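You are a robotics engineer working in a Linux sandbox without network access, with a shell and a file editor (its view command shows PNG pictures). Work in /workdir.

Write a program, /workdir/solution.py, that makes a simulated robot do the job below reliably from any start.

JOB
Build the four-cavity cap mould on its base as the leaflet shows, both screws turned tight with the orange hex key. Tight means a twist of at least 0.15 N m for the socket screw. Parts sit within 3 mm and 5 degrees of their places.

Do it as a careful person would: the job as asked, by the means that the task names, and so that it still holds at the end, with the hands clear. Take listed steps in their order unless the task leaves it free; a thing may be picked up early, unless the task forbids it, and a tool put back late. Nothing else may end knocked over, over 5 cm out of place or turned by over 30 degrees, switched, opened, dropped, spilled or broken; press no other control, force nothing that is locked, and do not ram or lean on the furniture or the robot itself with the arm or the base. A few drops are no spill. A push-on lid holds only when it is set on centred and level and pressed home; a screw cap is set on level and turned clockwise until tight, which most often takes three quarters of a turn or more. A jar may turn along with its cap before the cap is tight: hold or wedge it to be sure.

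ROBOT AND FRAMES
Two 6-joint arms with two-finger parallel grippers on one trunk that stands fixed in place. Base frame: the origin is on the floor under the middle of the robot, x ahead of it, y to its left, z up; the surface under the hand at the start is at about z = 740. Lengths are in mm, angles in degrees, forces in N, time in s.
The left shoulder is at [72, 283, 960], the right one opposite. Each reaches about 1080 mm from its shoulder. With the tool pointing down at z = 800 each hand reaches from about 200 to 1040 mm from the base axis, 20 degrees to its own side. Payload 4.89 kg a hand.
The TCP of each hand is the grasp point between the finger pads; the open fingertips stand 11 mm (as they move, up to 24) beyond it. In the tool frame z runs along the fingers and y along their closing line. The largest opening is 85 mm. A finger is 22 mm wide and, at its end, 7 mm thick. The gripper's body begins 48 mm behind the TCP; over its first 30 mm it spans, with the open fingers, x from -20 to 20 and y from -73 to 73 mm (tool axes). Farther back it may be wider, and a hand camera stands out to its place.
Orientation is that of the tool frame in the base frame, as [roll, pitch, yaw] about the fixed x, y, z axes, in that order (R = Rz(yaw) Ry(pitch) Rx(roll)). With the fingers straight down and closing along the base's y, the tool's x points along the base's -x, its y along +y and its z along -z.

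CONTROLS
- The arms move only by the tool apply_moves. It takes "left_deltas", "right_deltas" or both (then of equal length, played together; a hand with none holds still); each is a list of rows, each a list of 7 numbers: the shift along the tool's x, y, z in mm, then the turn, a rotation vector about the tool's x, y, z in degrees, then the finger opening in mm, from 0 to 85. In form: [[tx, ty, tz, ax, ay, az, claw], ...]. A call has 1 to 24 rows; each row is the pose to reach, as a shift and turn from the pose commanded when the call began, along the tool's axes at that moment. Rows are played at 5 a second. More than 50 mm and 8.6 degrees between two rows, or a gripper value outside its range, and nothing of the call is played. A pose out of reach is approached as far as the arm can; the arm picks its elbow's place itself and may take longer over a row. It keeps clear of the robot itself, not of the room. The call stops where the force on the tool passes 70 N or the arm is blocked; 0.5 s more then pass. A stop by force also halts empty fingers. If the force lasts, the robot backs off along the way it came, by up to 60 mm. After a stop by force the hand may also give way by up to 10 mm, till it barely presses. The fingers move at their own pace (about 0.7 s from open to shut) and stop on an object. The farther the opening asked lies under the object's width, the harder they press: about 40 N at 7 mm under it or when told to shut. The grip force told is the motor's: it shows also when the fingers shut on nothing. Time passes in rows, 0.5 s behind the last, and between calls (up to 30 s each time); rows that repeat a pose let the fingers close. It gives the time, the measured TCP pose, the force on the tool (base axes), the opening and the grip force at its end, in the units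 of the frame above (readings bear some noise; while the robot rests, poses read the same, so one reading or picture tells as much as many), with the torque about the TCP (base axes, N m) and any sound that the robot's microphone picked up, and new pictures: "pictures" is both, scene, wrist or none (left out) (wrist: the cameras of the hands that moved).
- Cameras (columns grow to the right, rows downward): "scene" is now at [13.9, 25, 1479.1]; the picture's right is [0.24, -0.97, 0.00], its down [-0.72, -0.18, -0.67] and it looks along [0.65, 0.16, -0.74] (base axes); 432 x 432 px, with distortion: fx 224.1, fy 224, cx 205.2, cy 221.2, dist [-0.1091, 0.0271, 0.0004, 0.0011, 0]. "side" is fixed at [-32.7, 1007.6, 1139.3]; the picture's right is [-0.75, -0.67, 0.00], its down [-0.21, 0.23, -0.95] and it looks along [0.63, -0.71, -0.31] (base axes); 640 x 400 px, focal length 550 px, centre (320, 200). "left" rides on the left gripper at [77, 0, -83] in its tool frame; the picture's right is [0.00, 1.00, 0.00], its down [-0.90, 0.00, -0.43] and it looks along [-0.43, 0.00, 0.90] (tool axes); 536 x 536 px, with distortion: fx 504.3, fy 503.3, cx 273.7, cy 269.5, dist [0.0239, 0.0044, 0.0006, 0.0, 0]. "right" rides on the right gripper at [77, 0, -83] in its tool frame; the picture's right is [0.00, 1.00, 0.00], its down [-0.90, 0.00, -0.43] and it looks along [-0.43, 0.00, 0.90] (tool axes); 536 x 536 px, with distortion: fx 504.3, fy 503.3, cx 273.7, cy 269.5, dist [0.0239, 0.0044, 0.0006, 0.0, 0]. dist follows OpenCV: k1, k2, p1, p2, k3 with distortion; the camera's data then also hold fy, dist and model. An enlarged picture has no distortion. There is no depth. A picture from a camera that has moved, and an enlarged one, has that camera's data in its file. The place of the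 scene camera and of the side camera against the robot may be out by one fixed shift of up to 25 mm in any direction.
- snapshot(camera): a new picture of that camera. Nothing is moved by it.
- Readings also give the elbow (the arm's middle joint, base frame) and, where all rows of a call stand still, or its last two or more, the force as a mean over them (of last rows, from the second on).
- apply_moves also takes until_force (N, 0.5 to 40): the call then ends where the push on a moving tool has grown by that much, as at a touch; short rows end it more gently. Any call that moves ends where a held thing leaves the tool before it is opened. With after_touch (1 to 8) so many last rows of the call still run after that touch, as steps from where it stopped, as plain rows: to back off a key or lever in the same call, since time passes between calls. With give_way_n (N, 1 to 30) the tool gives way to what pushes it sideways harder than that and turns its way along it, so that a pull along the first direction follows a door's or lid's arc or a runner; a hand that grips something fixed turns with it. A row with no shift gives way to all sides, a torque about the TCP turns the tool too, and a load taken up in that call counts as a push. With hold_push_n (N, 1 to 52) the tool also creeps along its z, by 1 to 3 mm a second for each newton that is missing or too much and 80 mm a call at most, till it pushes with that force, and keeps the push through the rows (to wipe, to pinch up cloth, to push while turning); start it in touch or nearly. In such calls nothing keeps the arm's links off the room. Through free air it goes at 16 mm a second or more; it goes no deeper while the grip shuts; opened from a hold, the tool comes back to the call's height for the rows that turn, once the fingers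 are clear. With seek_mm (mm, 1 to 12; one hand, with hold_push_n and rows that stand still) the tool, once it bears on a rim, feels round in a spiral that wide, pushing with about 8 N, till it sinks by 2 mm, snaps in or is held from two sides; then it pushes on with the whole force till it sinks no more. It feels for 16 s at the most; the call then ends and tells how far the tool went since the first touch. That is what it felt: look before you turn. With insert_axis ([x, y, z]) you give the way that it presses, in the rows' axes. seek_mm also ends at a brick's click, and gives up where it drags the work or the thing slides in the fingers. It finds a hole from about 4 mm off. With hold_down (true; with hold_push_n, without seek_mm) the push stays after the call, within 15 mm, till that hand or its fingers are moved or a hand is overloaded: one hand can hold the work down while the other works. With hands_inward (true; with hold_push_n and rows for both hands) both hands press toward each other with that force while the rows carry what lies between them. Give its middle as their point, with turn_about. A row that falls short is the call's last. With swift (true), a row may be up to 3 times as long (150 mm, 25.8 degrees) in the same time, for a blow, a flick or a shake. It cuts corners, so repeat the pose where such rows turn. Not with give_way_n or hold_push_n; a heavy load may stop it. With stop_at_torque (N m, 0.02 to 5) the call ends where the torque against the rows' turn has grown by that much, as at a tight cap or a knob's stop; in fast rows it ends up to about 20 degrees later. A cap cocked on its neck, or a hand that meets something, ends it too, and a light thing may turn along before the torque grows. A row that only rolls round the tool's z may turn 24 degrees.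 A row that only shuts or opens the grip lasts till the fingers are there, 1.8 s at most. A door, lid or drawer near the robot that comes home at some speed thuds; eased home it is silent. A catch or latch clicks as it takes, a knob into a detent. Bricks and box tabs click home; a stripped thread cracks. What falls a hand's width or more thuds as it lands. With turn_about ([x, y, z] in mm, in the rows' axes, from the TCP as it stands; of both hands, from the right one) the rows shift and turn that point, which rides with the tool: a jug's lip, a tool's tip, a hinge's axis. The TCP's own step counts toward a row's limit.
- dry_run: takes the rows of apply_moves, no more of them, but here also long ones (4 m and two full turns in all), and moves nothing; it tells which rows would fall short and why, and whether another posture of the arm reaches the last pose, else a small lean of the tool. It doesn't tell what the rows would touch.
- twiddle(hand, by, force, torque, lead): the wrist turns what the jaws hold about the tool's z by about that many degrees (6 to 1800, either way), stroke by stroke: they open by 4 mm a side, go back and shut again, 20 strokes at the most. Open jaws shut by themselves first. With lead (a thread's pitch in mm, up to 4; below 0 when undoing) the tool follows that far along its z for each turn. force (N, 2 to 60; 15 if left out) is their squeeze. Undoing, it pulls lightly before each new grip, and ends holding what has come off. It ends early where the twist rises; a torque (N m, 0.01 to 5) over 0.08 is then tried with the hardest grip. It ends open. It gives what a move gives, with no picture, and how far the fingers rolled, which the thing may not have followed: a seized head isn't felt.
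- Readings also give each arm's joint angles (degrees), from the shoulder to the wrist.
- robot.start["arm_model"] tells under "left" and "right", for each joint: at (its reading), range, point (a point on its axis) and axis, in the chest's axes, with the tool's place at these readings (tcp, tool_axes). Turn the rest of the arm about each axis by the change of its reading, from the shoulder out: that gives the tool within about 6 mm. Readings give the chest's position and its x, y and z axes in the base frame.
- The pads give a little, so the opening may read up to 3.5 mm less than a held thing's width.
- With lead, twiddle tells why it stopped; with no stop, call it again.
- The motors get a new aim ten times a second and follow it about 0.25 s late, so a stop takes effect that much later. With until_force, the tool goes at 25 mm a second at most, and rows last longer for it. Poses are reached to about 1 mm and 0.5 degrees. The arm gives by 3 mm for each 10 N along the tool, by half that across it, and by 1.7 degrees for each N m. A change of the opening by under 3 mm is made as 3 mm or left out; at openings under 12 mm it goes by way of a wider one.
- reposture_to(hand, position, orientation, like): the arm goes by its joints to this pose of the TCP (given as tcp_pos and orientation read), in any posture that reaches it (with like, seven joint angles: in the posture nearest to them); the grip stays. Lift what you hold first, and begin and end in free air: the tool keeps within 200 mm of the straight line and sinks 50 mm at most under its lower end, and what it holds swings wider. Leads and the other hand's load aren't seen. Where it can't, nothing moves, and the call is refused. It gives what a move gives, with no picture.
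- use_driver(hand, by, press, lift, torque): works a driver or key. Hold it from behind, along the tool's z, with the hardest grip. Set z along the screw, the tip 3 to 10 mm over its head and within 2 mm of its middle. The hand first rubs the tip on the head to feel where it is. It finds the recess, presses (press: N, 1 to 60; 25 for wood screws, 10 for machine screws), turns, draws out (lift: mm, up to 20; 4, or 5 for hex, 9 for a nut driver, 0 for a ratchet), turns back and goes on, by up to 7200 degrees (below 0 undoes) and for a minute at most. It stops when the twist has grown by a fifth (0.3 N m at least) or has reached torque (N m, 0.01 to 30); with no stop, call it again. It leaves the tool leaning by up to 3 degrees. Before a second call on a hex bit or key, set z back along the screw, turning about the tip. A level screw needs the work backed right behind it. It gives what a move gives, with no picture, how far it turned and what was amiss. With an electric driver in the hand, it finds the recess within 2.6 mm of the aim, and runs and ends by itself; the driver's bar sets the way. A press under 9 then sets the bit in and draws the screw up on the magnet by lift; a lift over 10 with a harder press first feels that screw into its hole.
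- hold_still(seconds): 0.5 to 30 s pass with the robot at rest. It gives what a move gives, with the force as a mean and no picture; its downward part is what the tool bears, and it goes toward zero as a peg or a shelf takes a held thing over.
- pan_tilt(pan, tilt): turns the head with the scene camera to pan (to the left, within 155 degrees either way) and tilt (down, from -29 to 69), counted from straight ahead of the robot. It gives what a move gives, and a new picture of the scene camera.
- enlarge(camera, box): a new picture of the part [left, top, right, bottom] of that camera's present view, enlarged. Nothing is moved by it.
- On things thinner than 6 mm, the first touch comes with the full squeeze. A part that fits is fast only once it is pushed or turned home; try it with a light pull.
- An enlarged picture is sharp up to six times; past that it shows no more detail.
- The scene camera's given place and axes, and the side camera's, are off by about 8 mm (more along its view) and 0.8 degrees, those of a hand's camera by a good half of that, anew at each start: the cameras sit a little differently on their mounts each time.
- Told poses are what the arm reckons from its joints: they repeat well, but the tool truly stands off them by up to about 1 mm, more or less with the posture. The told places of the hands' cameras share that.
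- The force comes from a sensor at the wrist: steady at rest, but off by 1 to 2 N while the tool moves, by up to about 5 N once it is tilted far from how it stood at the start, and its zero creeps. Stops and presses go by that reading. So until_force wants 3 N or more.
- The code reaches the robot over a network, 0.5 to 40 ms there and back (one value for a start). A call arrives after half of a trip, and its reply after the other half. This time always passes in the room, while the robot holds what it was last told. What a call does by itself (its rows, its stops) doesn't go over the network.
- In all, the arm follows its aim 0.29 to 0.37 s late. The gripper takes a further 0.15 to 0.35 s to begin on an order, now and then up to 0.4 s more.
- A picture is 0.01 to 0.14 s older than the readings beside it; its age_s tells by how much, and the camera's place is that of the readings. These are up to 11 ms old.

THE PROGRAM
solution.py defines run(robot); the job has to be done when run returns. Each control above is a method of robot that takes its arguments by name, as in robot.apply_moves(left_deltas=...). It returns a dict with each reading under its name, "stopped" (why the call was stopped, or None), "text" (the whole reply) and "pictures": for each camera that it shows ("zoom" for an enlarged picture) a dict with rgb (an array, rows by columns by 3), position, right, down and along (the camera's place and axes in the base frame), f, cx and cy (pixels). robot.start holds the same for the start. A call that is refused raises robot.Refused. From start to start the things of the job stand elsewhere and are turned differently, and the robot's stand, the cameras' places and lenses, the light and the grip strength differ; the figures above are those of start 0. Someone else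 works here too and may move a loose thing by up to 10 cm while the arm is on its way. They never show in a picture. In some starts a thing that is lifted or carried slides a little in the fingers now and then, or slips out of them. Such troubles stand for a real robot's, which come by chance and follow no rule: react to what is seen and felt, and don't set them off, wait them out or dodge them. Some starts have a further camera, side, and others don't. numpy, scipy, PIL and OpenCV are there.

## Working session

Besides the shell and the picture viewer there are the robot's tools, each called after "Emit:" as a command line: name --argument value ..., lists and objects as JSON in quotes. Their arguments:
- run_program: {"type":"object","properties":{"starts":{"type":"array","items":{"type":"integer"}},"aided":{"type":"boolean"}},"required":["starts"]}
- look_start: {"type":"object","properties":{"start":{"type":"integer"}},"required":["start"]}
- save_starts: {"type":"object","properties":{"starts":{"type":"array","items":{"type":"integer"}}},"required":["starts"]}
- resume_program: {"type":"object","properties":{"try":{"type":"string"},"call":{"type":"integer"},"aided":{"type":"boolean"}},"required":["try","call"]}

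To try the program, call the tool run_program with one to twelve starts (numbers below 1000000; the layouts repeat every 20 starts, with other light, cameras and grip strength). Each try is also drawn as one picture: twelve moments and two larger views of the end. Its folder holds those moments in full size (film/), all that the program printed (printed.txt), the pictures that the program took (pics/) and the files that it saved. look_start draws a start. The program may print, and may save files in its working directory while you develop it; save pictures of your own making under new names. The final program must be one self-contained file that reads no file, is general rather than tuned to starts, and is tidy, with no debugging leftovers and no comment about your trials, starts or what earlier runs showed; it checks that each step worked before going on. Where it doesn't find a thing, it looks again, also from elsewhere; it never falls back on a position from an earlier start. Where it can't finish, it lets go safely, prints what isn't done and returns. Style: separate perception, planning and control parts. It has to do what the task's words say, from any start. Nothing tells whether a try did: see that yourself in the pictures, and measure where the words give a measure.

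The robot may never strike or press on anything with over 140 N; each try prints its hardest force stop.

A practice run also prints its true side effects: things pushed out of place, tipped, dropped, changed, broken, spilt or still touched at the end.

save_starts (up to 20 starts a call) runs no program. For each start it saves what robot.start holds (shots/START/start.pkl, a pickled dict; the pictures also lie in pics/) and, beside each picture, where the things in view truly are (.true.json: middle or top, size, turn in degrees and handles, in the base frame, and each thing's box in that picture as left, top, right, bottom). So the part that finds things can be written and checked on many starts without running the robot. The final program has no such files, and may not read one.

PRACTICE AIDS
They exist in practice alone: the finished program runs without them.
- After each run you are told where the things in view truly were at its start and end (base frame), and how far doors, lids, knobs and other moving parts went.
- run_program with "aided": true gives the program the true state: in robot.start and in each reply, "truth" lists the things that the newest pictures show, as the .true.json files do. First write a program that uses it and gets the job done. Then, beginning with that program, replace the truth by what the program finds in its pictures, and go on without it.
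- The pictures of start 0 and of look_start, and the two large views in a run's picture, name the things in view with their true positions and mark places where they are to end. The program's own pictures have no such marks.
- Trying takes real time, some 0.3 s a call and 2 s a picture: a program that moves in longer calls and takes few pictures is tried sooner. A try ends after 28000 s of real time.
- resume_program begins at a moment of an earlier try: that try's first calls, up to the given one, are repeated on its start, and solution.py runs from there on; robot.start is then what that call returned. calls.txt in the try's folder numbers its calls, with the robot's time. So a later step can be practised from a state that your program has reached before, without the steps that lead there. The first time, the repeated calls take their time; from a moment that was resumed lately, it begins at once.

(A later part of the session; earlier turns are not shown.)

```bash
cd /workdir && cat src/40_planning.py src/50_control.py
```

```text
# ======================================================================================
# Planning
# ======================================================================================

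TABLE_LEVEL = 740.0  # until it is measured
ROW_SHIFT, ROW_TURN = 42.0, 8.0  # the longest step between two poses of a path
MOST_LEAN = 68.0  # of a hand that grips or lets go
STROKE = 300.0  # of the key; its flats then stand as before
JOINT_RANGES = np.array([[-170, 170], [-95, 112], [-180, 180], [12, 164], [-66, 273], [-170, 170], [-175, 175]])


class Mishap(Exception):
    """A step did not work out."""


@dataclass(frozen=True)
class Posture:
    """One arm with its wrist folded one way. Flipped, it reaches nearer to its own axis."""

    side: str
    flipped: bool = False

    @property
    def outward(self):
        return 1.0 if self.side == "left" else -1.0

    @property
    def root(self):
        return np.array([60.0, 420.0 * self.outward, 960.0])

    def wrist(self, tool):
        """The azimuth of the arm's plane and the end of the forearm."""
        centre = apply(tool, [0, 0, -242.0])
        spread = max(length((centre - self.root)[:2]), 134.0)
        azimuth = bearing(centre - self.root) + self.outward * np.degrees(np.arcsin(134.0 / spread))
        link = unit(np.cross(tool[:3, 2], turn(z=azimuth)[:3, 1])) * (-1 if self.flipped else 1)
        return azimuth, link, centre - 100.0 * link

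    def housings(self, tool):
        """The middles of the two wrist joints next to the forearm."""
        azimuth, _, forearm_end = self.wrist(tool)
        return forearm_end, forearm_end + 127.0 * self.outward * turn(z=azimuth)[:3, 1]

    def joints(self, tool):
        azimuth, link, forearm_end = self.wrist(tool)
        ahead, across = turn(z=azimuth)[:3, :2].T
        x, z = (forearm_end - self.root) @ ahead, (forearm_end - self.root)[2]
        elbow = np.arccos(np.clip((x * x + z * z - 425**2 - 392**2) / (2 * 425 * 392), -1, 1))
        shoulder = np.arctan2(x, z) - np.arctan2(392 * np.sin(elbow), 425 + 392 * np.cos(elbow))
        pitch = np.degrees(shoulder + elbow + np.arctan2(link[2], link @ ahead))
        yaw = np.degrees(np.arccos(self.outward * tool[:3, 2] @ across)) * (-1 if self.flipped else 1)
        roll = self.outward * bearing(-link @ tool[:3, :2])
        return np.array([-self.outward * azimuth, np.degrees(shoulder), 0.0, np.degrees(elbow),
                         wrap(pitch - 104) + 104, wrap(180 - yaw), roll])

    def own_links(self, tool):
        """The parts of the arm that its hand could run into, each as a rod: start, end, radius."""
        frame = turn(z=self.wrist(tool)[0])
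        shoulder = self.root - 138 * self.outward * frame[:3, 1]
        upper_arm = (frame @ turn(y=self.joints(tool)[1]))[:3, 2]
        return [(self.root - 160 * UP, self.root + 20 * UP, 76), (self.root, shoulder, 70),
                (shoulder, shoulder + 400 * upper_arm, 76)]

    def slack(self, tool):
        """How many degrees the joint nearest to its end has left; below 0 the pose is out of reach."""
        joints = self.joints(tool)
        return min((joints - JOINT_RANGES[:, 0]).min(), (JOINT_RANGES[:, 1] - joints).min())

    def heading_for(self, position, roll):
        """The heading at which the last joint reads roll, the tool pointing down."""
        return self.wrist(tool_down(position, 0))[0] + self.outward * roll + (180 if self.flipped else 0)

    def above(self, pose):
        return tool_down(pose[:3, 3] + 30 * UP, self.heading_for(pose[:3, 3], 0.0))

    def around(self, radius, azimuth, height, roll=0.0):
        """A pose so far from the arm's axis and so many degrees to its own side."""
        position = [*(self.root + radius * turn(z=self.outward * azimuth)[:3, 0])[:2], height]
        return tool_down(position, self.heading_for(position, roll))

    def sweep(self, start, goal):
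        """A path round the arm's axis, the hand turning the way that its last joint allows."""
        ends = []
        for tool in (start, goal):
            lean, heading = lean_and_heading(tool)
            offset = tool[:3, 3] - self.root
            usual = self.wrist(tool)[0] + self.outward * self.joints(tool)[6] + (180 if self.flipped else 0)
            ends.append([length(offset[:2]), bearing(offset), offset[2], usual + wrap(heading - usual), *lean])
        change = np.abs(np.subtract(*ends))
        arc = np.radians(change[1]) * max(ends[0][0], ends[1][0])
        rows = int(1 + max(length([change[0], arc, change[2]]) / ROW_SHIFT, (change[3] + length(change[4:])) / ROW_TURN))
        return [shift(*self.root + apply(turn(z=angle), [radius, 0, z])) @ turn(*lean) @ tool_down([0, 0, 0], heading)
                for radius, angle, z, heading, *lean in np.linspace(*ends, rows + 1)]


POSTURES = {Posture("left"): 0.0, Posture("right"): 1.5, Posture("left", True): 12.0, Posture("right", True): 13.0}


def straight(start, goal, row_shift=ROW_SHIFT):
    """The poses after the start on the straight way to the goal."""
    step = step_of(inverse(start) @ goal)
    rows = int(1 + max(length(step[:3]) / row_shift, length(step[3:]) / ROW_TURN))
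    return [start @ motion(step * share) for share in np.arange(1, rows + 1) / rows]


class Hand:
    """The room that a hand takes up, with what it holds: balls in the tool frame."""

    def __init__(self, posture, opening, held=None):
        self.posture = posture
        sections = np.concatenate([finger_sections(opening, side) for side in (-1, 1)], axis=1)
        points = [sections.reshape(-1, 3), ((sections[1:] + sections[:-1]) / 2).reshape(-1, 3)]
        if held:
            points.append(held.skin[::3])
        points = np.vstack(points)
        self.balls = np.vstack([np.c_[points, np.zeros(len(points))], HAND_BODY])
        self.radii = np.r_[self.balls[:, 3], 60, 60]

    def centres(self, tools):
        return np.array([np.vstack([apply(tool, self.balls[:, :3]), *self.posture.housings(tool)]) for tool in tools])

    def room(self, tools, things, horizon=30.0):
        """The least gap to the things over all these poses of the tool."""
        centres = self.centres(tools)
        return min([horizon] + [(thing.distance(centres, horizon + 60) - self.radii).min() for thing in things])

    def lowest(self, tools):
        return (self.centres(tools)[..., 2] - self.radii).min()

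    def slack(self, tools):
        """The least slack of the joints; each 2 mm of room from the arms themselves count as a degree."""
        resting_arm = Thing(PARKED_ARM, shift(195, -400 * self.posture.outward, 960))
        gaps = [(distance_to_segment(centres, start, end) - self.radii).min() - radius
                for tool, centres in zip(tools, self.centres(tools)) for start, end, radius in self.posture.own_links(tool)]
        return min(self.room(tools, [resting_arm], 60) / 2, min(gaps) / 2, *map(self.posture.slack, tools))


@dataclass(eq=False)
class Hold(Thing):
    """A thing between the fingers, its pose in the tool frame."""

    width: float


@dataclass
class Grasp:
    posture: Posture
    hold: Hold
    spin: float  # of the hand about the thing's own axis
    opening: float
    cost: float

    def tool(self, pose, height=0.0):
        """The tool with its fingers round a thing at this pose, or backed off from there by a height."""
        tool = pose @ turn(z=self.spin) @ inverse(self.hold.pose)
        way = pose[:3, 2] if Thing(self.hold.shape, pose).upright else unit(UP - tool[2, 1] * tool[:3, 1])
        return shift(*height * way) @ tool


def hold_by(shape, tips, width):
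    """The hold for a pose of the fingertips in the thing's frame."""
    return Hold(shape, inverse(tips @ shift(z=-fingertips(width))), width)


def usual_holds(shape):
    """The holds by which an upright thing is worked with: the plain one, then those for tight corners."""
    if shape.round:
        variants = [(0, 0), (4, 0), (-4, 0), (0, 12), (0, -12), (0, 24), (0, -24)]
    elif shape is KEY:  # leaning a little, so that the camera sees the tip past the handle
        variants = [(0, -8), (-6, -5), (-12, -3)]
    else:
        variants = [(0, 0), (15, 0), (-15, 0)]
    return [hold_by(shape, shift(offset, 0, shape.grip_level + 0.19 * abs(tilt)) @ turn(y=180 + tilt), shape.grip_width)
            for offset, tilt in variants]


def leaning_holds(thing, leans, camera_sides, spot):
    """Holds across a spot of a thing's axis, the hand leaning toward the thing's top; deep ones first."""
    shape = thing.shape
    yaw, width = (90, KEY_HANDLE.height) if shape is KEY else (0, shape.grip_width)
    return [hold_by(shape, level(spot, yaw) @ turn(y=180 + thing.tilt - lean) @ shift(-5 * np.sign(lean), 0, depth)
                    @ turn(z=side), width)
            for depth, lean, side in product((11, 7, 4, 2), leans, camera_sides) if depth < 0.6 * shape.height]


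def righting_holds(thing):
    """The holds that bring a thing a step nearer to being used. Leaning now saves leaning later."""
    if thing.upright:
        return usual_holds(thing.shape)
    if thing.shape is KEY:
        return leaning_holds(thing, (55, 50, 62), [180], KEY_HEAD)
    return leaning_holds(thing, (32, 42, 24), [0], thing.shape.waist)


def makeshift_holds(thing):
    """Holds that do for lifting a thing out of an awkward place."""
    shape, middle = thing.shape, thing.shape.bounds.mean(0)
    if shape is KEY:
        return leaning_holds(thing, (0, 25, -25), (0, 180), KEY_HEAD) + [
            hold_by(KEY, shift(*KEY_HEAD) @ shift(x) @ turn(x=90) @ turn(z=side) @ shift(z=depth), 20.0)
            for depth, x, side in product((7, 2), (-19, 19), (0, 180))]
    if not shape.round:
        return [hold_by(shape, shift(x, 0, shape.height - depth) @ turn(y=180), shape.grip_width)
                for x, depth in product((0, 20, -20, 40, -40), (10, 6))]
    by_ends = [hold_by(shape, shift(*middle) @ turn(y=270) @ turn(z=side) @ shift(offset, 0, depth), shape.height)
               for depth, offset, side in product((9, 4), (0, 7, -7), (90, -90))]
    spots = [shape.waist, middle, shape.height * UP - shape.waist] if shape is PILLAR else [shape.waist]
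    return members(leaning_holds(thing, (0, 18, -18, -35), (0, 180), spot) for spot in spots) + by_ends


def stances(shape):
    """The poses in which a thing may be let go on the table, the best first. A flat ring tips over by itself."""
    lying = [raised(shape.resting(turn(x=87)), height) for height in (0, 4, 8)]
    standing = [shape.resting(turn(y=tilt)) for tilt in ((0, 30, 48) if shape in (RING, LOCATOR) else (0,))]
    return lying if shape is KEY else standing + lying * shape.round


def view_pose(target, heading, tilt, distance):
    """The tool pose from which the hand's camera has the target in the middle of its picture."""
    tool = tool_down([0, 0, 0], heading, tilt)
    return shift(*np.subtract(target, apply(tool @ CAMERA, [0, 0, distance]))) @ tool


def calibration_poses(posture, target, things):
    """Close views of a target from all round, the hand upright and leaning by turns."""
    hand, poses = Hand(posture, WIDE_OPEN), []
    for roll, tilt in ((135, 22), (67, 0), (0, 22), (-67, 0), (-135, 22)):
        trials = [view_pose(target, posture.heading_for(target, roll), tilt, distance) for distance in range(190, 400, 30)]
        poses += [tool for tool in trials if posture.slack(tool) > 4 and hand.room([tool], things, 40) >= 40][:1]
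    return poses


def poses_around(hand, target, things, distance, floor):
    """Views of a target from four sides, as slanting and as near as the room above a floor allows."""
    poses = []
    for roll in (135, 45, -45, -135):
        trials = (view_pose(target, hand.posture.heading_for(target, roll), tilt, distance + more)
                  for tilt in (-5, 10, 50, 30) for more in (0, 40, 90, 150))
        poses += islice((tool for tool in trials if hand.lowest([tool]) > floor and hand.slack([tool]) > 5
                         and hand.room([tool], things, 35) >= 35), 1)
    return poses


def lookout(hand, above, things):
    """A pose beside the one above a seat, from which the camera sees past a small held part."""
    tool = above @ shift(x=-20)
    while hand.room([tool], things) < 12:
        tool = raised(tool, 10)
    return tool


def pin_lookout(hand, above, target, things):
    """The pose nearest to the one above a seat from which the camera sees a target beside a held plate."""
    tools = []
    for depth, aside, row in product((140, 170, 210, 260), (-0.43, 0.43), (-0.3, -0.1, 0.05)):
        tools.append(shift(*target - apply(above @ CAMERA, depth * np.array([aside, row, 1]))) @ above)
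    return min(tools, key=lambda tool: length((tool - above)[:3, 3])
               + 1000 * (hand.room([tool], things) < 22 or hand.slack([tool]) < 2))


def stroke_start(posture, spot):
    """An upright key at a spot, turned as far back as the hand has to be before a stroke."""
    return level(spot, posture.heading_for(spot, STROKE / 2 * posture.outward))


def can_stroke(posture, head):
    start, grip = stroke_start(posture, head), inverse(usual_holds(KEY)[0].pose)
    tools = [start @ level(height * UP, -angle) @ grip for angle in np.linspace(0, STROKE, 11) for height in (0, 30)]
    return Hand(posture, KEY.grip_width).slack(tools) > 1


def key_before(spot, hold, height):
    """The pose of an upright key, its tip so high, at which the camera sees the tip against a spot."""
    ray = spot[:3, :3] @ apply(inverse(hold), CAMERA[:3, 3])
    return shift(*ray * height / ray[2]) @ spot


def survey_poses(side, table, round_number):
    """High views of one half of the table; each further round looks from between the earlier ones."""
    spots = ([(620, -60), (330, -60), (360, -320), (620, -320)] if side == "right"
             else [(360, 620), (620, 600), (620, 260), (330, 260)])
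    dx, dy, heading = [(0, 0, 0), (60, -110, 30), (90, 110, -30)][round_number % 3]
    return [view_pose([x + dx, y + dy, table], heading, 12 if x > 500 else 25, 515) for x, y in spots]


class Bench:
    """What is known of the table and of the things on it, and the ways of a hand among them."""

    def __init__(self):
        self.table = TABLE_LEVEL
        self.groups, self.lost = [], whole_kit()  # what a hand holds is in neither
        self.mould, self.holder = [next(group for group in self.lost if group[0].shape is shape)
                                   for shape in (BASE, HOLDER)]
        self.bare = np.zeros((0, 2))  # spots of the table with bare wood all around
        self.borders = np.zeros((0, 3))  # the lines that bound the table
        self.seated = {}  # the thing that was put in each seat
        self.refused = []  # (posture, goal) of the moves that could not be made

    @property
    def things(self):
        return members(self.groups)

    def loose(self, shape):
        return [thing for thing in self.things if thing.shape is shape and thing not in self.mould]

    def besides(self, *things):
        return [other for other in self.things if other not in things]

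    def group_of(self, thing):
        return next(group for group in self.groups if thing in group)

    def take(self, thing):
        self.group_of(thing).remove(thing)
        self.groups = [group for group in self.groups if group]

    def add(self, thing, group):
        group.append(thing)
        if group not in self.groups:
            self.groups.append(group)

    def lose(self, group):
        if group in self.groups:
            self.groups.remove(group)
            self.lost.append(group)

    def mislay(self, thing):
        self.take(thing)
        self.lost.append([thing])

    def lose_vanished(self, views):
        """Gives up the things in whose place the views show bare wood."""
        for group in list(self.groups):
            shares = [colour_share(view, group[0], WOOD) for view in views if view.shows(group[0].top[None])[0]]
            if group[0].shape is not LEAFLET and shares and np.median(shares) > 0.7:
                self.lose(group)

    def discover(self, views, groups):
        found = discover(views, groups, self.table, self.things)
        self.groups, self.lost = self.groups + found, [group for group in self.lost if group not in found]

    def recover(self, group, thing):
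        """Enters a lost part where it was found. What seems to stand on the table is taken to do just that."""
        foot, axis = thing.pose[:3, 3], thing.pose[:3, 2]
        if thing.tilt < (5 if thing.shape.round else 1) and foot[2] < self.table + 2.5:
            thing.pose = level([*foot[:2], self.table], bearing(thing.pose[:2, 0]))
        elif thing.shape.round:
            thing.pose = level(foot, bearing(axis)) @ turn(y=thing.tilt)
        self.lost.remove(group)
        self.groups.append([thing])

    @property
    def headroom(self):
        """The level above which the hand is clear of whatever stands where it is not known to."""
        return self.table + max([65] + [thing.shape.height + 50 for thing in members(self.lost)])

    def top_plate(self):
        return [thing for thing in self.mould if not thing.shape.round][-1]

    def pins(self):
        """The two outermost parts that the next plate goes over."""
        pins = sorted((thing for thing in self.mould if thing.shape in (CORE, PILLAR)),
                      key=lambda thing: thing.top @ self.mould[0].pose[:3, 0])
        return pins[0], pins[-1]

    def vacated(self):
        return [seat for seat, thing in self.seated.items() if thing not in self.mould]

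    def seat_pose(self, seat):
        if seat.shape.round:
            pose = self.top_plate().pose @ shift(x=seat.x)
            return level([*pose[:2, 3], self.table + seat.level], bearing(pose[:2, 0]))
        first, last = (pin.top[:2] for pin in self.pins())
        return level([*(first + last) / 2, self.table + seat.level], bearing(last - first))

    def tight_head(self, screw):
        """The top of a screw once it is tight."""
        base = self.mould[0].pose
        holes = [base @ shift(x, 0, BASE.height + RETAINER.height + SCREW_HEAD) for x in SCREW_XS]
        return min(holes, key=lambda hole: apart(hole, screw.pose))[:3, 3]

    def ledge(self, screw):
        """A spot on the bare top of the base, beside a screw."""
        return self.tight_head(screw) + self.mould[0].pose[:3, :3] @ [0, 42, -RETAINER.height - SCREW_HEAD]

    def set_level(self, table):
        move_things(self.things, shift(z=table - self.table))
        self.table = table

    def map_wood(self, views):
        plan = Plan(views, self.table, 5.0)
        _, patches = cv2.connectedComponents(cv2.erode(np.uint8(plan.share(WOOD) > 0.4), np.ones((3, 3))))
        top = patches == np.bincount(patches[patches > 0]).argmax()
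        reach = 5.0 * cv2.distanceTransform(np.uint8(top), cv2.DIST_L2, 5)
        self.bare = plan.points[::6, ::6, :2][reach[::6, ::6] > 30]
        self.borders = ConvexHull(plan.points[top][:, :2]).equations

    def over_table(self, points):
        return (points[..., :2] @ self.borders[:, :2].T + self.borders[:, 2] < 0).all(-1)

    def free_places(self, thing, near):
        """The thing at spots of the table with room for it and the fingers, the nearest first."""
        spots = sorted(self.bare[self.bare[:, 0] > 270], key=lambda spot: length(spot - near[:2]))
        for spot, yaw in product(spots, [0] if thing.shape.round and thing.tilt < 1 else range(0, 360, 24)):
            place = Thing(thing.shape, level([*spot, self.table], yaw) @ thing.pose)
            points = place.skin[::4]
            if (length(points[:, None, :2] - self.bare).min(1).max() < 45
                    and all(other.distance(points, 22).min() >= 22 for other in self.things)):
                yield place

    def resting_place(self, posture, held, near, takers):
        """Where and how to set a held part down, upright if the hold allows, for one of the takers."""
        for resting in (Thing(held.shape, stance) for stance in stances(held.shape)):
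            if abs(180 - held.tilt - resting.tilt) > MOST_LEAN:
                continue
            for thing in islice(self.free_places(resting, near), 900):
                settled = thing if not 1 < thing.tilt < 60 else Thing(held.shape, level([*thing.middle[:2], self.table]))
                placings = self.grasps(posture, thing, [held])
                if placings and any(self.grasps(taker, settled, righting_holds(settled)) for taker in takers):
                    return thing.pose, placings[0]
        raise Mishap(f"there is no free spot for the {held.shape.name}")

    def route(self, hand, start, goal):
        """Up, across well above the table and clear of all things, and down; None if there is no way."""
        least_slack = min(2.0, hand.slack([start]) - 0.5)
        for height in min(start[2, 3], goal[2, 3]) + np.arange(0, 400, 15):
            across = hand.posture.sweep(*[raised(tool, max(0, height - tool[2, 3])) for tool in (start, goal)])
            if (hand.lowest(across) >= self.headroom
                    and hand.room(across, self.things) >= 22 and hand.slack(across) > least_slack):
                up = straight(start, across[0]) if height > start[2, 3] else []
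                down = straight(across[-1], goal) if height > goal[2, 3] else []
                return up + across[1:] + down
        return None

    def grasps(self, posture, thing, holds, roll=0.0):
        """The ways for this arm to have its fingers round a thing, coming from above; the best first."""
        others = [other for other in self.things if other.shape is not thing.shape or length(other.middle - thing.middle) > 8]
        found = []
        for rank, (hold, gap) in enumerate(product(holds, (16, 8))):
            opening = min(hold.width + gap, WIDE_OPEN)
            hand = Hand(posture, opening)
            for spin in range(0, 360, 15 if thing.shape.round else 180):
                grasp = Grasp(posture, hold, spin, opening, POSTURES[posture] + rank / 2)
                tool = grasp.tool(thing.pose)
                askew = abs(tool[2, 1])
                if (angle_between(tool[:3, 2], -UP) > MOST_LEAN or askew > 0.8
                        or hand.lowest([tool]) < self.table + 0.5 or abs(posture.joints(tool)[6]) > 163):
                    continue
                slack = hand.slack([tool, raised(tool, 100 if posture.flipped else 170)])
                room = slack > 1.5 and hand.room([grasp.tool(thing.pose, height) for height in (0, 15, 35, 60, 90)], others)
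                failures = sum(2 + tool[:3, 0] @ goal[:3, 0] for by, goal in self.refused
                               if by == posture and apart(tool, goal) < 90)
                if room > 0.8 and failures < 7:
                    hidden = not unhidden(thing.top[None], apply(raised(tool, 60), CAMERA[:3, 3]), others)[0]
                    grasp.cost += (20 / room + 15 / slack + 20 * hidden + 20 * askew + 7 * failures
                                   + abs(posture.joints(tool)[6] - roll) / 100)
                    found.append(grasp)
            if any(grasp.cost < POSTURES[posture] + rank / 2 + 5 for grasp in found):
                break
        return sorted(found, key=lambda grasp: grasp.cost)


# ======================================================================================
# Control
# ======================================================================================


class Arm:
    """Moves one arm. Rows count from the pose last commanded, so that pose is kept track of."""

    def __init__(self, robot, side):
        self.robot, self.side, self.reading = robot, side, robot.start
        self.camera, self.claw = Camera(), WIDE_OPEN
        self.table = TABLE_LEVEL  # by this arm's reckoning
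        self.bias, self.looks = np.zeros(3), 0  # how the readings stand off the poses told with pictures
        self.first_view = self.look()
        self.commanded, self.agreements = self.pose, 1

    def read(self, name):
        return np.array(self.reading[f"{self.side}_{name}"], float)

    @property
    def pose(self):
        pose = shift(*self.read("tcp_pos") + self.bias)
        pose[:3, :3] = Rotation.from_euler("xyz", self.read("orientation"), degrees=True).as_matrix()
        return pose

    @property
    def posture(self):
        return Posture(self.side, bool(self.read("joint angles")[5] < 0))

    @property
    def opening(self):
        return float(self.read("grip_width"))

    def rows(self, poses):
        steps = np.array([step_of(inverse(self.commanded) @ pose) for pose in poses])
        for earlier, later in zip(steps[:, 3:], steps[1:, 3:]):
            if length(later - earlier) > 180:  # past half a turn
                later -= 360 * unit(later)
        return {f"{self.side}_deltas": [[*step, float(self.claw)] for step in steps.tolist()]}

    def can_follow(self, path):
        sparse = path[::-1 - len(path) // 24][::-1]
        return "would fall short" not in self.robot.dry_run(**self.rows(sparse))["text"]

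    def play(self, poses, **options):
        """One call through these poses. Tells whether the last of them was reached."""
        self.reading = self.robot.apply_moves(**self.rows(poses), **options)
        miss = step_of(inverse(poses[-1]) @ self.pose)
        on_track = length(miss[:3]) < 1.3 and length(miss[3:]) < 0.8 and not self.reading["stopped"]
        self.agreements = min(self.agreements + 1, 8) if on_track and "hold_push_n" not in options else 1
        self.commanded = poses[-1] @ motion(miss / self.agreements)
        return length(miss[:3]) < 6 and length(miss[3:]) < 3

    def follow(self, path, **options):
        """Along a path of any length, coming to rest at its end."""
        path = path + path[-1:]
        return all(self.play(path[first:first + 21], **options) for first in range(0, len(path), 21))

    def glide(self, goal, row_shift=25.0):
        return self.follow(straight(self.commanded, goal, row_shift))

    def settle(self, goal):
        """Comes down onto a pose in steps, each making up for how far the joints lagged in the last."""
        for height in (8, 4, 0):
            self.glide(raised(goal, height) @ inverse(self.pose) @ self.commanded)

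    def feel(self, goal, force, row_shift):
        """Straight toward a pose, until it is reached or something is touched."""
        path = straight(self.commanded, goal, max(row_shift, length(goal[:3, 3] - self.commanded[:3, 3]) / 23))
        self.play(path, until_force=force)

    def seek(self, radius, force, direction):
        """Pushes, and feels round for the hole."""
        axis = [float(value) for value in direction @ self.commanded[:3, :3]]
        self.play([self.commanded] * 4, hold_push_n=force, seek_mm=radius, insert_axis=axis)

    def set_claw(self, opening):
        self.claw = min(opening, WIDE_OPEN)
        self.play([self.commanded])

    def flip_wrist(self):
        """Changes to the other posture, the tool ending where it is."""
        like = Posture(self.side, not self.posture.flipped).joints(self.pose)
        self.reading = self.robot.reposture_to(hand=self.side, position=self.read("tcp_pos").tolist(),
                                               orientation=self.read("orientation").tolist(), like=like.tolist())
        self.commanded, self.agreements = self.pose, 1

    def view_of(self, picture):
        view = View(picture, self.camera, self.opening)
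        self.looks += 1
        self.bias = self.bias + (view.tool - self.pose)[:3, 3] / self.looks
        return view

    def look(self):
        return self.view_of(self.robot.snapshot(camera=self.side)["pictures"][self.side])

    def look_closer(self, point, radius):
        """An enlarged view of what lies around a point."""
        view = self.first_view
        point = apply(view.tool @ inverse(self.pose), point)
        half = np.clip(radius / view.pixel_size(point), 45, view.size.min() / 2)
        middle = np.clip(view.project(point), half, view.size - half)
        box = [int(value) for value in np.r_[middle - half, middle + half]]
        return self.view_of(self.robot.enlarge(camera=self.side, box=box)["pictures"]["zoom"])
```

```bash
cd /workdir && sed -n 1,290p src/60_skills.py
```

```text
# ======================================================================================
# Skills: looking and handling, each step checked
# ======================================================================================

SEEN = 0.45  # the least edge support of a thing that counts as found
PLAIN = 0.55  # the same for a thing against a clear background
GLIMPSED = 0.3  # the same for a thing that has been felt, too
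HOME = 1.5  # how near to its level a part must come to count as seated
SIGHTING_HEIGHT = 40.0  # of the key's tip over the light face against which it is seen


class Worker:
    """Both arms, one working at a time, and what they know of the bench."""

    def __init__(self, robot):
        self.robot, self.bench = robot, Bench()
        self.arms = {side: Arm(robot, side) for side in ("left", "right")}
        self.arm = self.arms["left"]
        self.held = None
        self.surveyed, self.rounds = [], 0

    # ---- getting about ----

    def hand(self):
        return Hand(self.arm.posture, self.arm.opening if self.held else self.arm.claw, self.held)

    def travel(self, goal, onward=()):
        """Goes to a pose from which the arm can also reach the onward ones, if need be first away from the trunk."""
        arm, route = self.arm, partial(self.bench.route, self.hand())
        for stops in ([], [shift(x=120) @ arm.commanded]):
            legs = [route(*ends) for ends in zip([arm.commanded, *stops], [*stops, goal])]
            if all(legs) and arm.can_follow([*members(legs), *onward]):
                arrived = arm.follow(members(legs))
                self.check_grip()
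                if arrived:
                    return
        self.bench.refused.append((arm.posture, goal))
        raise Mishap(f"the {arm.side} arm has no clear way")

    def glide(self, goal):
        arrived = self.arm.glide(goal)
        self.check_grip()
        if not arrived:
            raise Mishap(f"the {self.arm.side} arm fell short")

    def feel(self, goal, force, row_shift=2.0):
        self.arm.feel(goal, force, row_shift)
        self.check_grip()

    def check_grip(self):
        if self.held and (self.arm.opening < 4 or "left the tool" in str(self.arm.reading["stopped"])):
            thing, self.held = self.held, None
            self.bench.lost.append([thing])
            raise Mishap(f"the {thing.shape.name} slipped out of the fingers")

    def park(self):
        self.travel(self.arm.posture.around(400, 62, self.bench.table + 330))

    def use(self, posture):
        if posture.side != self.arm.side:
            self.park()
            self.arm = self.arms[posture.side]
            self.bench.set_level(self.arm.table)
        for radius, roll in product((330, 400), (90, -90)):
            if self.arm.posture != posture:
                self.travel(self.arm.posture.around(radius, 10, self.bench.table + 200, roll))
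                with suppress(self.robot.Refused):
                    self.arm.flip_wrist()
        if self.arm.posture != posture:
            raise Mishap("the wrist could not be flipped")

    # ---- finding things ----

    def views_from(self, tools, look=None):
        views = []
        for tool in tools:
            with suppress(Mishap):
                self.travel(tool)
                if self.arm.claw < WIDE_OPEN:
                    self.arm.set_claw(WIDE_OPEN)
                views.append((look or self.arm.look)())
        return views

    def views_around(self, spot, distance, look=None):
        tools = poses_around(Hand(self.arm.posture, WIDE_OPEN), spot, self.bench.things, distance, self.bench.headroom)
        return self.views_from(tools if self.arm.read("joint angles")[6] > 0 else tools[::-1], look)

    def survey(self):
        """Looks over the whole table with both hands, each time from other places."""
        views = []
        for side in sorted(self.arms, key=lambda side: side == self.arm.side):
            self.use(Posture(side))
            own_views = self.views_from(survey_poses(side, self.bench.table, self.rounds))
            if self.arm.camera.wood is None:
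                self.arm.camera.learn_wood(own_views)
            views += own_views
        self.rounds += 1
        return views

    def take_stock(self):
        for _ in range(3):
            if self.bench.lost:
                self.surveyed += self.survey()
                self.bench.discover(self.surveyed, self.bench.lost)
        if self.bench.mould in self.bench.lost:
            raise Mishap("the mould base was not found")
        self.bench.map_wood(self.surveyed)
        for side in ("right", "left"):
            if not self.arms[side].camera.calibrated:
                self.use(Posture(side))
                self.calibrate()

    def calibrate(self):
        """Measures how the working hand's camera sits, by views of a large thing from all round."""
        bench, camera = self.bench, self.arm.camera
        choices = [calibration_poses(self.arm.posture, group[0].top, bench.things)
                   for group in (bench.mould, bench.holder) if group in bench.groups]
        views = [view for view in self.surveyed if view.camera is camera] + self.views_from(max(choices, key=len))
        landmarks = [group for group in bench.groups if group[0].shape is not LEAFLET]
        for group, move in zip(landmarks, calibrate(camera, views, [group[0] for group in landmarks])):
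            move_things(group, move)
        bench.table = self.arm.table = bench.mould[0].pose[2, 3]

    def look_over(self, spot):
        """Looks for what is lost, first around a spot and then all over the table."""
        bench = self.bench
        self.search(self.views_around(np.r_[spot[:2], bench.table], 320))
        if bench.lost:
            self.search(self.survey())

    def search(self, views):
        bench = self.bench
        if not views:
            return
        bench.lose_vanished(views)
        bench.discover(views, [group for group in bench.lost if not group[0].shape.grip_width])
        for group in [group for group in bench.lost if group[0].shape.grip_width]:
            for spot in Search(views, bench.things, bench.table).suspect_spots(group[0].shape, bench.over_table, 2):
                if group in bench.lost:
                    self.examine(group, spot)

    def examine(self, group, spot):
        """Looks closely from all sides whether a lost part lies at a spot, and how."""
        bench, shape = self.bench, group[0].shape
        side = min(self.arms, key=lambda side: abs(length((Posture(side).root - spot)[:2]) - 560) - 120 * (side == self.arm.side))
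        self.use(Posture(side))
        if len(views := self.views_around(spot, 210 if shape.round else 330)) < 2:
            return
        search = Search(views, bench.things, bench.table)
        merit, thing = max(members(search.candidates(shape, spot) for spot in search.suspect_spots(shape, bench.over_table, 2)),
                           key=lambda pair: pair[0], default=(0.0, None))
        self.note("examine", shape.name, merit, spot, thing and thing.middle, thing and thing.tilt)
        if merit < (GLIMPSED if shape.round and shape.colour in (STEEL, BLACK) else SEEN):
            return
        if shape.round:
            closer = partial(self.arm.look_closer, thing.middle, np.hypot(shape.radius, shape.height / 2) + 6)
            views = self.views_around(thing.middle, 210, closer) or views
            ways_up = [thing, thing.overturned()] if shape.reversible else [thing]
            fits = [freely_fitted(views, way, bench.things) for way in ways_up]
            fit, thing = max(fits, key=lambda pair: pair[0].support)
            self.note("closer", *[pair[0].support for pair in fits], thing.middle, thing.tilt)
            if fit.support < GLIMPSED:
                return
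        bench.recover(group, thing)

    def obstacles(self, view, things):
        return self.bench.besides(*things) + (moved([self.held], view.tool) if self.held else [])

    def refit(self, view, group, reach):
        """Updates a group that stands on the table, or gives it up as lost."""
        fit = on_table(view, group, reach, self.obstacles(view, group))
        first = moved(group, fit.move)[0]
        self.note("refit", first.shape.name, fit)
        wrong_colour = first.shape.round and colour_share(view, first, first.shape.colour) < 0.3
        if fit.support < (SEEN if first.upright else GLIMPSED) or wrong_colour:
            self.bench.lose(group)
            raise Mishap(f"the {first.shape.name} is not where it was")
        if len(group) == 1 or max(apart(fit.move @ end, end) for end in ends_of(first)) > 2.0:
            move_things(group, fit.move)
        if len(group) > 1:  # what rides on the first thing has play, so that one has the last word
            fit = on_table(view, group[:1], 1.0, self.obstacles(view, group[:1]))
            self.note("own", fit)
            if fit.count >= 60 and fit.support >= SEEN:
                move_things(group, fit.move)

    def trim(self, view, thing, leeway, least=SEEN):
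        """Updates a thing that has a little play in its seat. Tells whether it was seen."""
        pivot = thing.pose @ shift(z=min(15.0, thing.shape.height))
        fit = Locator([view], [thing], pivot, leeway, self.obstacles(view, [thing])).best()
        self.note("trim", thing.shape.name, fit)
        if fit.support >= SEEN:
            move_things([thing], fit.move)
        return fit.support >= least

    def confirm(self, thing):
        """Updates a thing that is about to be picked up, and what carries it."""
        view, group = self.arm.look(), self.bench.group_of(thing)
        self.refit(view, group, 10.0 if thing.upright else 3.0)
        if thing is not group[0] and not self.trim(view, thing, PLAY_IN_HOLDER[thing.shape]):
            self.bench.mislay(thing)
            raise Mishap(f"the {thing.shape.name} was not seen in the holder")

    def check_mould(self, view):
        bench = self.bench
        self.refit(view, bench.mould, 4.0)
        if bench.top_plate().shape is not BASE:
            self.trim(view, bench.top_plate(), [1.5, 1.5, 0, 0, 0, 0.6])

    def check_seated(self, thing):
        shape = thing.shape
        view = self.arm.look_closer(thing.top, shape.radius + 15) if shape.round else self.arm.look()
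        if not self.trim(view, thing, [2, 2, 0, 0, 0, 0 if shape.round else 1], GLIMPSED):
            self.bench.mislay(thing)
            raise Mishap(f"the {shape.name} is not seen in its place")

    def check_pins(self, above):
        """Measures the tops of the two parts over which the held plate has to go."""
        for pin in self.bench.pins():
            self.travel(pin_lookout(self.hand(), above, pin.top, self.bench.things))
            if not self.trim(self.arm.look_closer(pin.top, pin.shape.radius + 15), pin, [4, 4, 0, 0, 0, 0]):
                self.put_down()
                self.travel(raised(self.arm.posture.above(pin.pose), pin.shape.height + 40))
                self.check_mould(self.arm.look())
                self.check_seated(pin)
                raise Mishap(f"the {pin.shape.name} was not seen beside the plate")

    def check_hold(self):
        """Measures how the held part sits in the fingers. Tells how far its foot has slid or swung."""
        held, shape = self.held, self.held.shape
        extent = np.hypot(shape.radius, shape.height / 2) + 14
        view = self.arm.look_closer(apply(self.arm.pose, held.middle), extent) if shape.round else self.arm.look()
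        pivot, yaw = view.tool @ shift(*apply(held.pose, shape.waist)), 0 if shape.round else 1
        near, far = [Locator([view], moved([held], view.tool), pivot, leeway, self.bench.things, held=True).best()
                     for leeway in ([1.5, 1, 0.5, 1, 2, yaw], [8, 1, 10, 1, 32, yaw])]
        fit = far if far.support > near.support + 0.08 else near
        self.note("hold", shape.name, near, far, pivot=pivot)
        if fit.support < GLIMPSED:
            raise Mishap(f"the {shape.name} was not made out in the fingers")
        before, held.pose = ends_of(held), inverse(view.tool) @ fit.move @ view.tool @ held.pose
        return length(np.subtract(ends_of(held), before)[:, :3, 3]).max()

    # ---- picking up and setting down ----

    def best_grasp(self, thing, postures, holds):
        options = [grasp for posture in postures for grasp in self.bench.grasps(posture, thing, holds)[:1]]
        return min(options, default=None, key=lambda grasp: grasp.cost + (grasp.posture != self.arm.posture))

    def approach(self, thing, postures, holds):
        """Brings the open fingers just above a thing, looking on the way. Gives the grasp, if there is one."""
        shape = thing.shape
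        clear = 6 + (shape.height - shape.grip_level if thing.upright else min(np.ptp(thing.skin[:, 2]), 40))
        for _ in range(3):
            grasp, expected = self.best_grasp(thing, postures, holds), thing.pose
            if not grasp:
                return None
            self.note("grasp", grasp.posture.side, grasp.posture.flipped, holds.index(grasp.hold), len(holds), grasp.cost)
            self.use(grasp.posture)
            self.arm.claw = grasp.opening
            self.travel(grasp.tool(thing.pose, clear + (40 if shape.round else 60)), [grasp.tool(thing.pose)])
            self.confirm(thing)
            if apart(thing.pose, expected) < 6:
                expected = thing.pose
                self.feel(grasp.tool(thing.pose, clear), 6, 4.0)
                self.confirm(thing)
                if apart(thing.pose, expected) < 3:
                    return grasp
        raise Mishap(f"the {shape.name} does not stay in its place")

    def pick(self, thing, postures, holds):
        """Lifts a thing by one of the holds. Tells whether any of the postures could get at it."""
        grasp, shape = self.approach(thing, postures, holds), thing.shape
        if not grasp:
            return False
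        tool = grasp.tool(thing.pose)
        self.feel(tool, 6, 4.0)
        arrived = self.arm.pose[2, 3] < tool[2, 3] + 2.5
        if arrived:
            self.arm.set_claw(0)
        if abs(self.arm.opening - grasp.hold.width + 0.7) > 2.5:
            self.arm.set_claw(grasp.opening)
            self.glide(grasp.tool(thing.pose, 70))
            self.bench.refused.append((grasp.posture, tool))
            self.bench.mislay(thing)
            raise Mishap(f"the fingers did not {'close on' if arrived else 'get round'} the {shape.name}")
        offset = (inverse(self.arm.pose) @ thing.pose - grasp.hold.pose) @ np.r_[shape.waist, 1]
        self.bench.take(thing)
        self.held = Hold(shape, shift(offset[0], 0, offset[2]) @ grasp.hold.pose, grasp.hold.width)
        self.glide(grasp.tool(thing.pose, 45))
        return True
```

```bash
cd /workdir && sed -n 291,560p src/60_skills.py; cat src/70_job.py
```

```text
    def placings(self, posture, hold, pose):
        options = self.bench.grasps(posture, Thing(hold.shape, pose), [hold], self.arm.read("joint angles")[6])
        return sorted(options, key=lambda grasp: grasp.cost + 3 * (grasp.spin % 180 != 0))

    def able_postures(self, shape, pose):
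        return [posture for posture in POSTURES if self.placings(posture, usual_holds(shape)[0], pose)]

    def best_placing(self, pose):
        options = self.placings(self.arm.posture, self.held, pose)
        if not options:
            raise Mishap(f"the hand cannot bring the {self.held.shape.name} to its place")
        return options[0]

    def holding_at(self, pose, height=0.0):
        """The tool pose that has the held thing so high above a pose."""
        return raised(pose, height) @ inverse(self.held.pose)

    def height_over(self, pose):
        return (self.arm.pose @ self.held.pose)[2, 3] - pose[2, 3]

    def let_go(self, pose, opening, group):
        """Opens the fingers and rises clear. The thing joins a group on the bench."""
        thing, self.held = Thing(self.held.shape, pose), None
        self.bench.add(thing, group)
        self.arm.set_claw(opening)
        self.arm.glide(raised(self.arm.commanded, thing.shape.height - thing.shape.grip_level + 55))
        return thing

    def sink(self, pose, slide):
        """Feels down for as long as the held thing gets lower, setting it straight if it slides."""
        for force in (6, 8, 8, 8):
            gap = self.height_over(pose)
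            self.feel(raised(self.arm.commanded, -max(gap, 0) - 3), force)
            self.note("touch", self.height_over(pose), self.arm.read("force"), (self.arm.pose - self.holding_at(pose))[:2, 3])
            if abs(self.height_over(pose)) < HOME:
                break
            if slide() > 2.0:
                if moved([self.held], self.arm.pose)[0].tilt > 6:
                    raise Mishap(f"the {self.held.shape.name} has turned in the fingers")
                self.glide(self.holding_at(pose, self.height_over(pose) + 2))
            elif not HOME < self.height_over(pose) < gap - 0.5:
                break

    def push_in(self, pose, lead, slide, spare=0.0):
        """Lowers the held thing into its hole, or over its pins, to a pose or to so much below it."""
        shape = self.held.shape
        self.glide(self.holding_at(pose, max(self.height_over(pose), lead + 15)))
        self.arm.settle(self.holding_at(pose, lead + 7))
        try:
            if shape is not KEY and not shape.round:
                self.feel(raised(self.arm.commanded, -11), 4)
                if slide() > 2.0:
                    raise Mishap(f"the {shape.name} caught at one end")
            self.sink(pose, slide)
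            for radius in (3, 4, 5):
                if self.height_over(pose) > HOME:
                    self.arm.seek(radius, 15, -UP)
                    self.check_grip()
                    self.note("seek", self.height_over(pose), (self.arm.pose - self.holding_at(pose))[:2, 3])
                    self.sink(pose, slide)
            if not -2.5 - spare < (gap := self.height_over(pose)) < HOME:
                raise Mishap(f"the {shape.name} stopped {gap:.1f} mm from its level")
        except Mishap:
            self.glide(raised(self.arm.commanded, lead + 10))
            raise

    def press_home(self, thing):
        """Presses on a sleeve with both fingertips, one on each side of its bore."""
        arm, opening = self.arm, 2 * thing.shape.holes[0][1] + 2
        tool = shift(*thing.top - apply(arm.commanded, fingertips(opening) * UP)) @ arm.commanded
        arm.claw = opening
        self.glide(raised(tool, 20))
        self.feel(raised(tool, -4), 10)
        self.note("press", (arm.pose - tool)[2, 3])
        if (arm.pose - tool)[2, 3] > HOME:
            arm.seek(1.5, 15, -UP)
            self.note("press seek", (arm.pose - tool)[2, 3])
        gap = (arm.pose - tool)[2, 3]
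        self.glide(raised(tool, 45))
        arm.set_claw(thing.shape.grip_width + 16)
        return gap

    def set_aside(self, takers):
        """Sets the held part on a free spot of the table, where one of these postures can take it."""
        shape = self.held.shape
        pose, placing = self.bench.resting_place(self.arm.posture, self.held, self.arm.pose[:3, 3], takers)
        pose = pose @ turn(z=placing.spin)
        self.travel(self.holding_at(pose, 70))
        with suppress(Mishap):
            self.check_hold()
        self.glide(self.holding_at(pose, 55))
        self.feel(self.holding_at(pose, 12), 4, 4.0)
        if self.height_over(pose) > 15:
            raise Mishap(f"something lies where the {shape.name} was to be set down")
        self.feel(self.holding_at(pose, -4), 3, 1.0)
        thing = self.let_go(pose, placing.opening, [])
        if thing.tilt > 1:  # it may have rolled or tipped
            self.bench.mislay(thing)
            self.examine([thing], thing.middle)

    def put_down(self, takers=POSTURES):
        slot = self.bench.holder[0].pose @ KEY_SLOT
        if self.held and self.held.shape is KEY and self.held.tilt > 130 and self.placings(self.arm.posture, self.held, slot):
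            self.stand_key_in_holder()
        elif self.held:
            self.set_aside(takers)

    def nearest(self, shape):
        if not self.bench.loose(shape):
            raise Mishap(f"the {shape.name} was not found")
        return min(self.bench.loose(shape), key=lambda thing: apart(thing.pose, self.arm.pose))

    def fetch(self, shape, able):
        """Takes a loose thing upright with one of the able postures, first moving it or standing it up if need be."""
        self.put_down()
        for _ in range(5):
            thing = self.nearest(shape)
            if self.pick(thing, able, righting_holds(thing)):
                if thing.upright:
                    return
            elif not self.pick(thing, POSTURES, righting_holds(thing) + makeshift_holds(thing)):
                break
            self.put_down(able)
        raise Mishap(f"no hand can get at the {shape.name}")

    # ---- fitting parts ----

    def install(self, seat):
        bench, shape = self.bench, seat.shape
        if bench.seated.get(seat) in bench.mould:
            return
        if not self.held or self.held.shape is not shape:
            self.fetch(shape, self.able_postures(shape, raised(bench.seat_pose(seat), seat.proud)))
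        placing = self.best_placing(raised(bench.seat_pose(seat), seat.proud))
        above = placing.tool(raised(bench.seat_pose(seat), seat.lead + 35))
        if shape.round:
            self.travel(lookout(self.hand(), above, bench.things), [raised(above, -seat.lead - 35)])
            self.check_mould(self.arm.look())
        else:
            self.check_pins(above)
            self.travel(above, [raised(above, -seat.lead - 35)])
        self.check_hold()
        pose = bench.seat_pose(seat) @ turn(z=placing.spin)
        self.push_in(raised(pose, seat.proud), seat.lead - seat.proud, self.check_hold, seat.proud)
        thing = bench.seated[seat] = self.let_go(pose, placing.opening, bench.mould)
        if seat.proud:
            self.press_home(thing)
        self.check_seated(thing)

    # ---- the key ----

    def sight_key(self):
        """Measures in which direction the key's tip shows. Tells how far off it was thought to be."""
        held, before = self.held, self.held.pose
        for _ in range(2):
            view = self.arm.look_closer((self.arm.pose @ held.pose)[:3, 3], 25)
            tip = Thing(KEY_TIP, view.tool @ held.pose)
            pivot = view.tool @ shift(*held.pose[:3, 3])
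            near, far = [Locator([view], [tip], pivot, [*reach, 0, 0, 0, 0], held=True).best()
                         for reach in ((3, 3), (15, 5))]
            fit = far if far.support > near.support + 0.08 else near
            self.note("tip", near, far, pivot=pivot)
            if fit.support >= PLAIN:
                held.pose = inverse(view.tool) @ fit.move @ tip.pose
                return apart(held.pose, before)
            self.check_hold()
        raise Mishap("the key's tip was not made out")

    def gauge_key(self, spot):
        """Finds how far off the sighted tip is, by touching a spot with it, and then how the key leans."""
        held = self.held
        self.glide(self.holding_at(spot, 25))
        self.feel(self.holding_at(spot, -10), 4)
        ray = (held.pose - CAMERA @ self.arm.camera.mount)[:3, 3]
        self.note("gauge", self.height_over(spot))
        held.pose = shift(*ray * self.height_over(spot) / (spot[:3, :3] @ held.pose[:3, :3].T @ -ray)[2]) @ held.pose
        self.glide(raised(self.arm.pose, SIGHTING_HEIGHT))
        view = self.arm.look()
        pivot = view.tool @ shift(*held.pose[:3, 3])
        fit = Locator([view], moved([held], view.tool), pivot, [0, 0, 0, 1, 10, 1], held=True).best()
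        self.note("hold", fit, pivot=pivot)
        held.pose = inverse(view.tool) @ fit.move @ view.tool @ held.pose
        self.note("key", step_of(turn(y=180) @ held.pose))

    def sighting_pose(self, spot):
        return self.holding_at(key_before(spot, self.held.pose, SIGHTING_HEIGHT))

    def stroke(self, head):
        """Sets the key on a screw and turns it clockwise, pressing. Tells whether the twist stopped it."""
        self.glide(self.holding_at(head, SCREW_TRAVEL + 4))
        self.feel(self.holding_at(head, -SOCKET_DEPTH - 2), 4)
        self.note("key touch", self.height_over(head))
        for _ in range(2):
            start = shift(*-head[:3, 3]) @ self.arm.commanded
            self.arm.play([level(head[:3, 3], -share * STROKE / 2) @ start for share in np.arange(1, 19) / 18],
                          hold_push_n=8, stop_at_torque=2 * TIGHT_TORQUE)
            self.check_grip()
            if self.arm.reading["stopped"]:
                return "torque" in self.arm.reading["stopped"]
        return False

    def tighten(self, number):
        bench = self.bench
        screw = [thing for thing in bench.mould if thing.shape is SCREW][number]
        able = [posture for posture in self.able_postures(KEY, bench.holder[0].pose @ KEY_SLOT) if can_stroke(posture, screw.top)]
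        if not self.held or self.held.width != KEY.grip_width or self.arm.posture not in able:
            self.fetch(KEY, able)
        arm = self.arm
        self.travel(raised(self.sighting_pose(stroke_start(arm.posture, bench.ledge(screw))), 30))
        self.check_mould(arm.look())
        head, ledge = [stroke_start(arm.posture, spot) for spot in (bench.tight_head(screw), bench.ledge(screw))]
        aims = [head, head] + [head @ shift(*apply(turn(z=angle), [0.9, 0, 0])) for angle in (0, 120, 240, 60, 180, 300)]
        in_doubt = True
        for _ in range(14):
            arm.follow(arm.posture.sweep(arm.commanded, self.sighting_pose(ledge)))
            self.check_grip()
            if self.sight_key() > 1.2 or in_doubt:
                self.gauge_key(ledge)
            if length((self.held.pose - usual_holds(KEY)[0].pose)[:3, 3]) > 11:
                self.put_down()
                raise Mishap("the key has slid in the fingers")
            resisted = self.stroke(aims[0])
            short = self.height_over(head) + SOCKET_DEPTH
            self.note("stroke", short, resisted, arm.read("force"), arm.read("wrist_torque"))
            self.glide(raised(arm.pose, 28 - short))
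            if resisted and abs(short) < HOME:
                screw.pose = raised(head, -SCREW.height)
                return
            missed = short > SCREW_TRAVEL
            in_doubt = missed or resisted or short < -HOME
            aims = aims[1:] + aims[:1] if missed else aims
        raise Mishap("the screw does not come tight")

    def put_key_back(self):
        slot = self.bench.holder[0].pose @ KEY_SLOT
        self.put_down()
        if not self.nearest(KEY).upright or apart(self.nearest(KEY).pose, slot) > 6:
            self.fetch(KEY, self.able_postures(KEY, slot))
            self.stand_key_in_holder()

    def stand_key_in_holder(self):
        bench, holder = self.bench, self.bench.holder[0]
        placing = self.best_placing(holder.pose @ KEY_SLOT)
        middle = level(HOLDER.height * UP, 90 + placing.spin)
        self.travel(raised(self.sighting_pose(holder.pose @ middle), 20))
        self.refit(self.arm.look(), bench.holder, 6.0)
        with suppress(Mishap):
            self.sight_key()
        self.gauge_key(holder.pose @ middle)
        pose = holder.pose @ KEY_SLOT @ turn(z=placing.spin)
        self.push_in(pose, 29, lambda: 0.0)
        self.let_go(pose, placing.opening, bench.holder)

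    def note(self, *values, **named):
        pass


# ======================================================================================
# The job
# ======================================================================================

ATTEMPTS = 8


def persist(worker, step):
    """Repeats a step until it has worked. At every other attempt a held thing is taken afresh."""
    for attempt in range(ATTEMPTS):
        try:
            if attempt and (attempt % 2 == 0 or worker.bench.mould in worker.bench.lost):
                worker.put_down()
            if attempt and not worker.held:
                worker.look_over(worker.arm.pose[:3, 3])
            for seat in worker.bench.vacated():
                worker.install(seat)
            return step()
        except Mishap as mishap:
            if attempt == ATTEMPTS - 1:
                raise
            print(f"{mishap}; trying again")


def steps_of(worker):
    def fitting(seats):
        return [(f"fit the {seat.shape.name}", partial(worker.install, seat)) for seat in seats]

    return ([("find the parts", worker.take_stock)] + fitting(BEFORE_TIGHTENING)
            + [("tighten a screw", partial(worker.tighten, number)) for number in range(2)]
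            + [("put the key back", worker.put_key_back)] + fitting(AFTER_TIGHTENING))


def run(robot):
    worker = Worker(robot)
    steps = steps_of(worker)
    try:
        while steps:
            persist(worker, steps[0][1])
            del steps[0]
    except (Mishap, robot.Refused) as mishap:
        print(f"Stopped: {mishap}. Not done: " + ", ".join(name for name, _ in steps))
    else:
        print("The mould is built.")
    with suppress(Mishap, robot.Refused):
        worker.put_down()
        worker.park()
```

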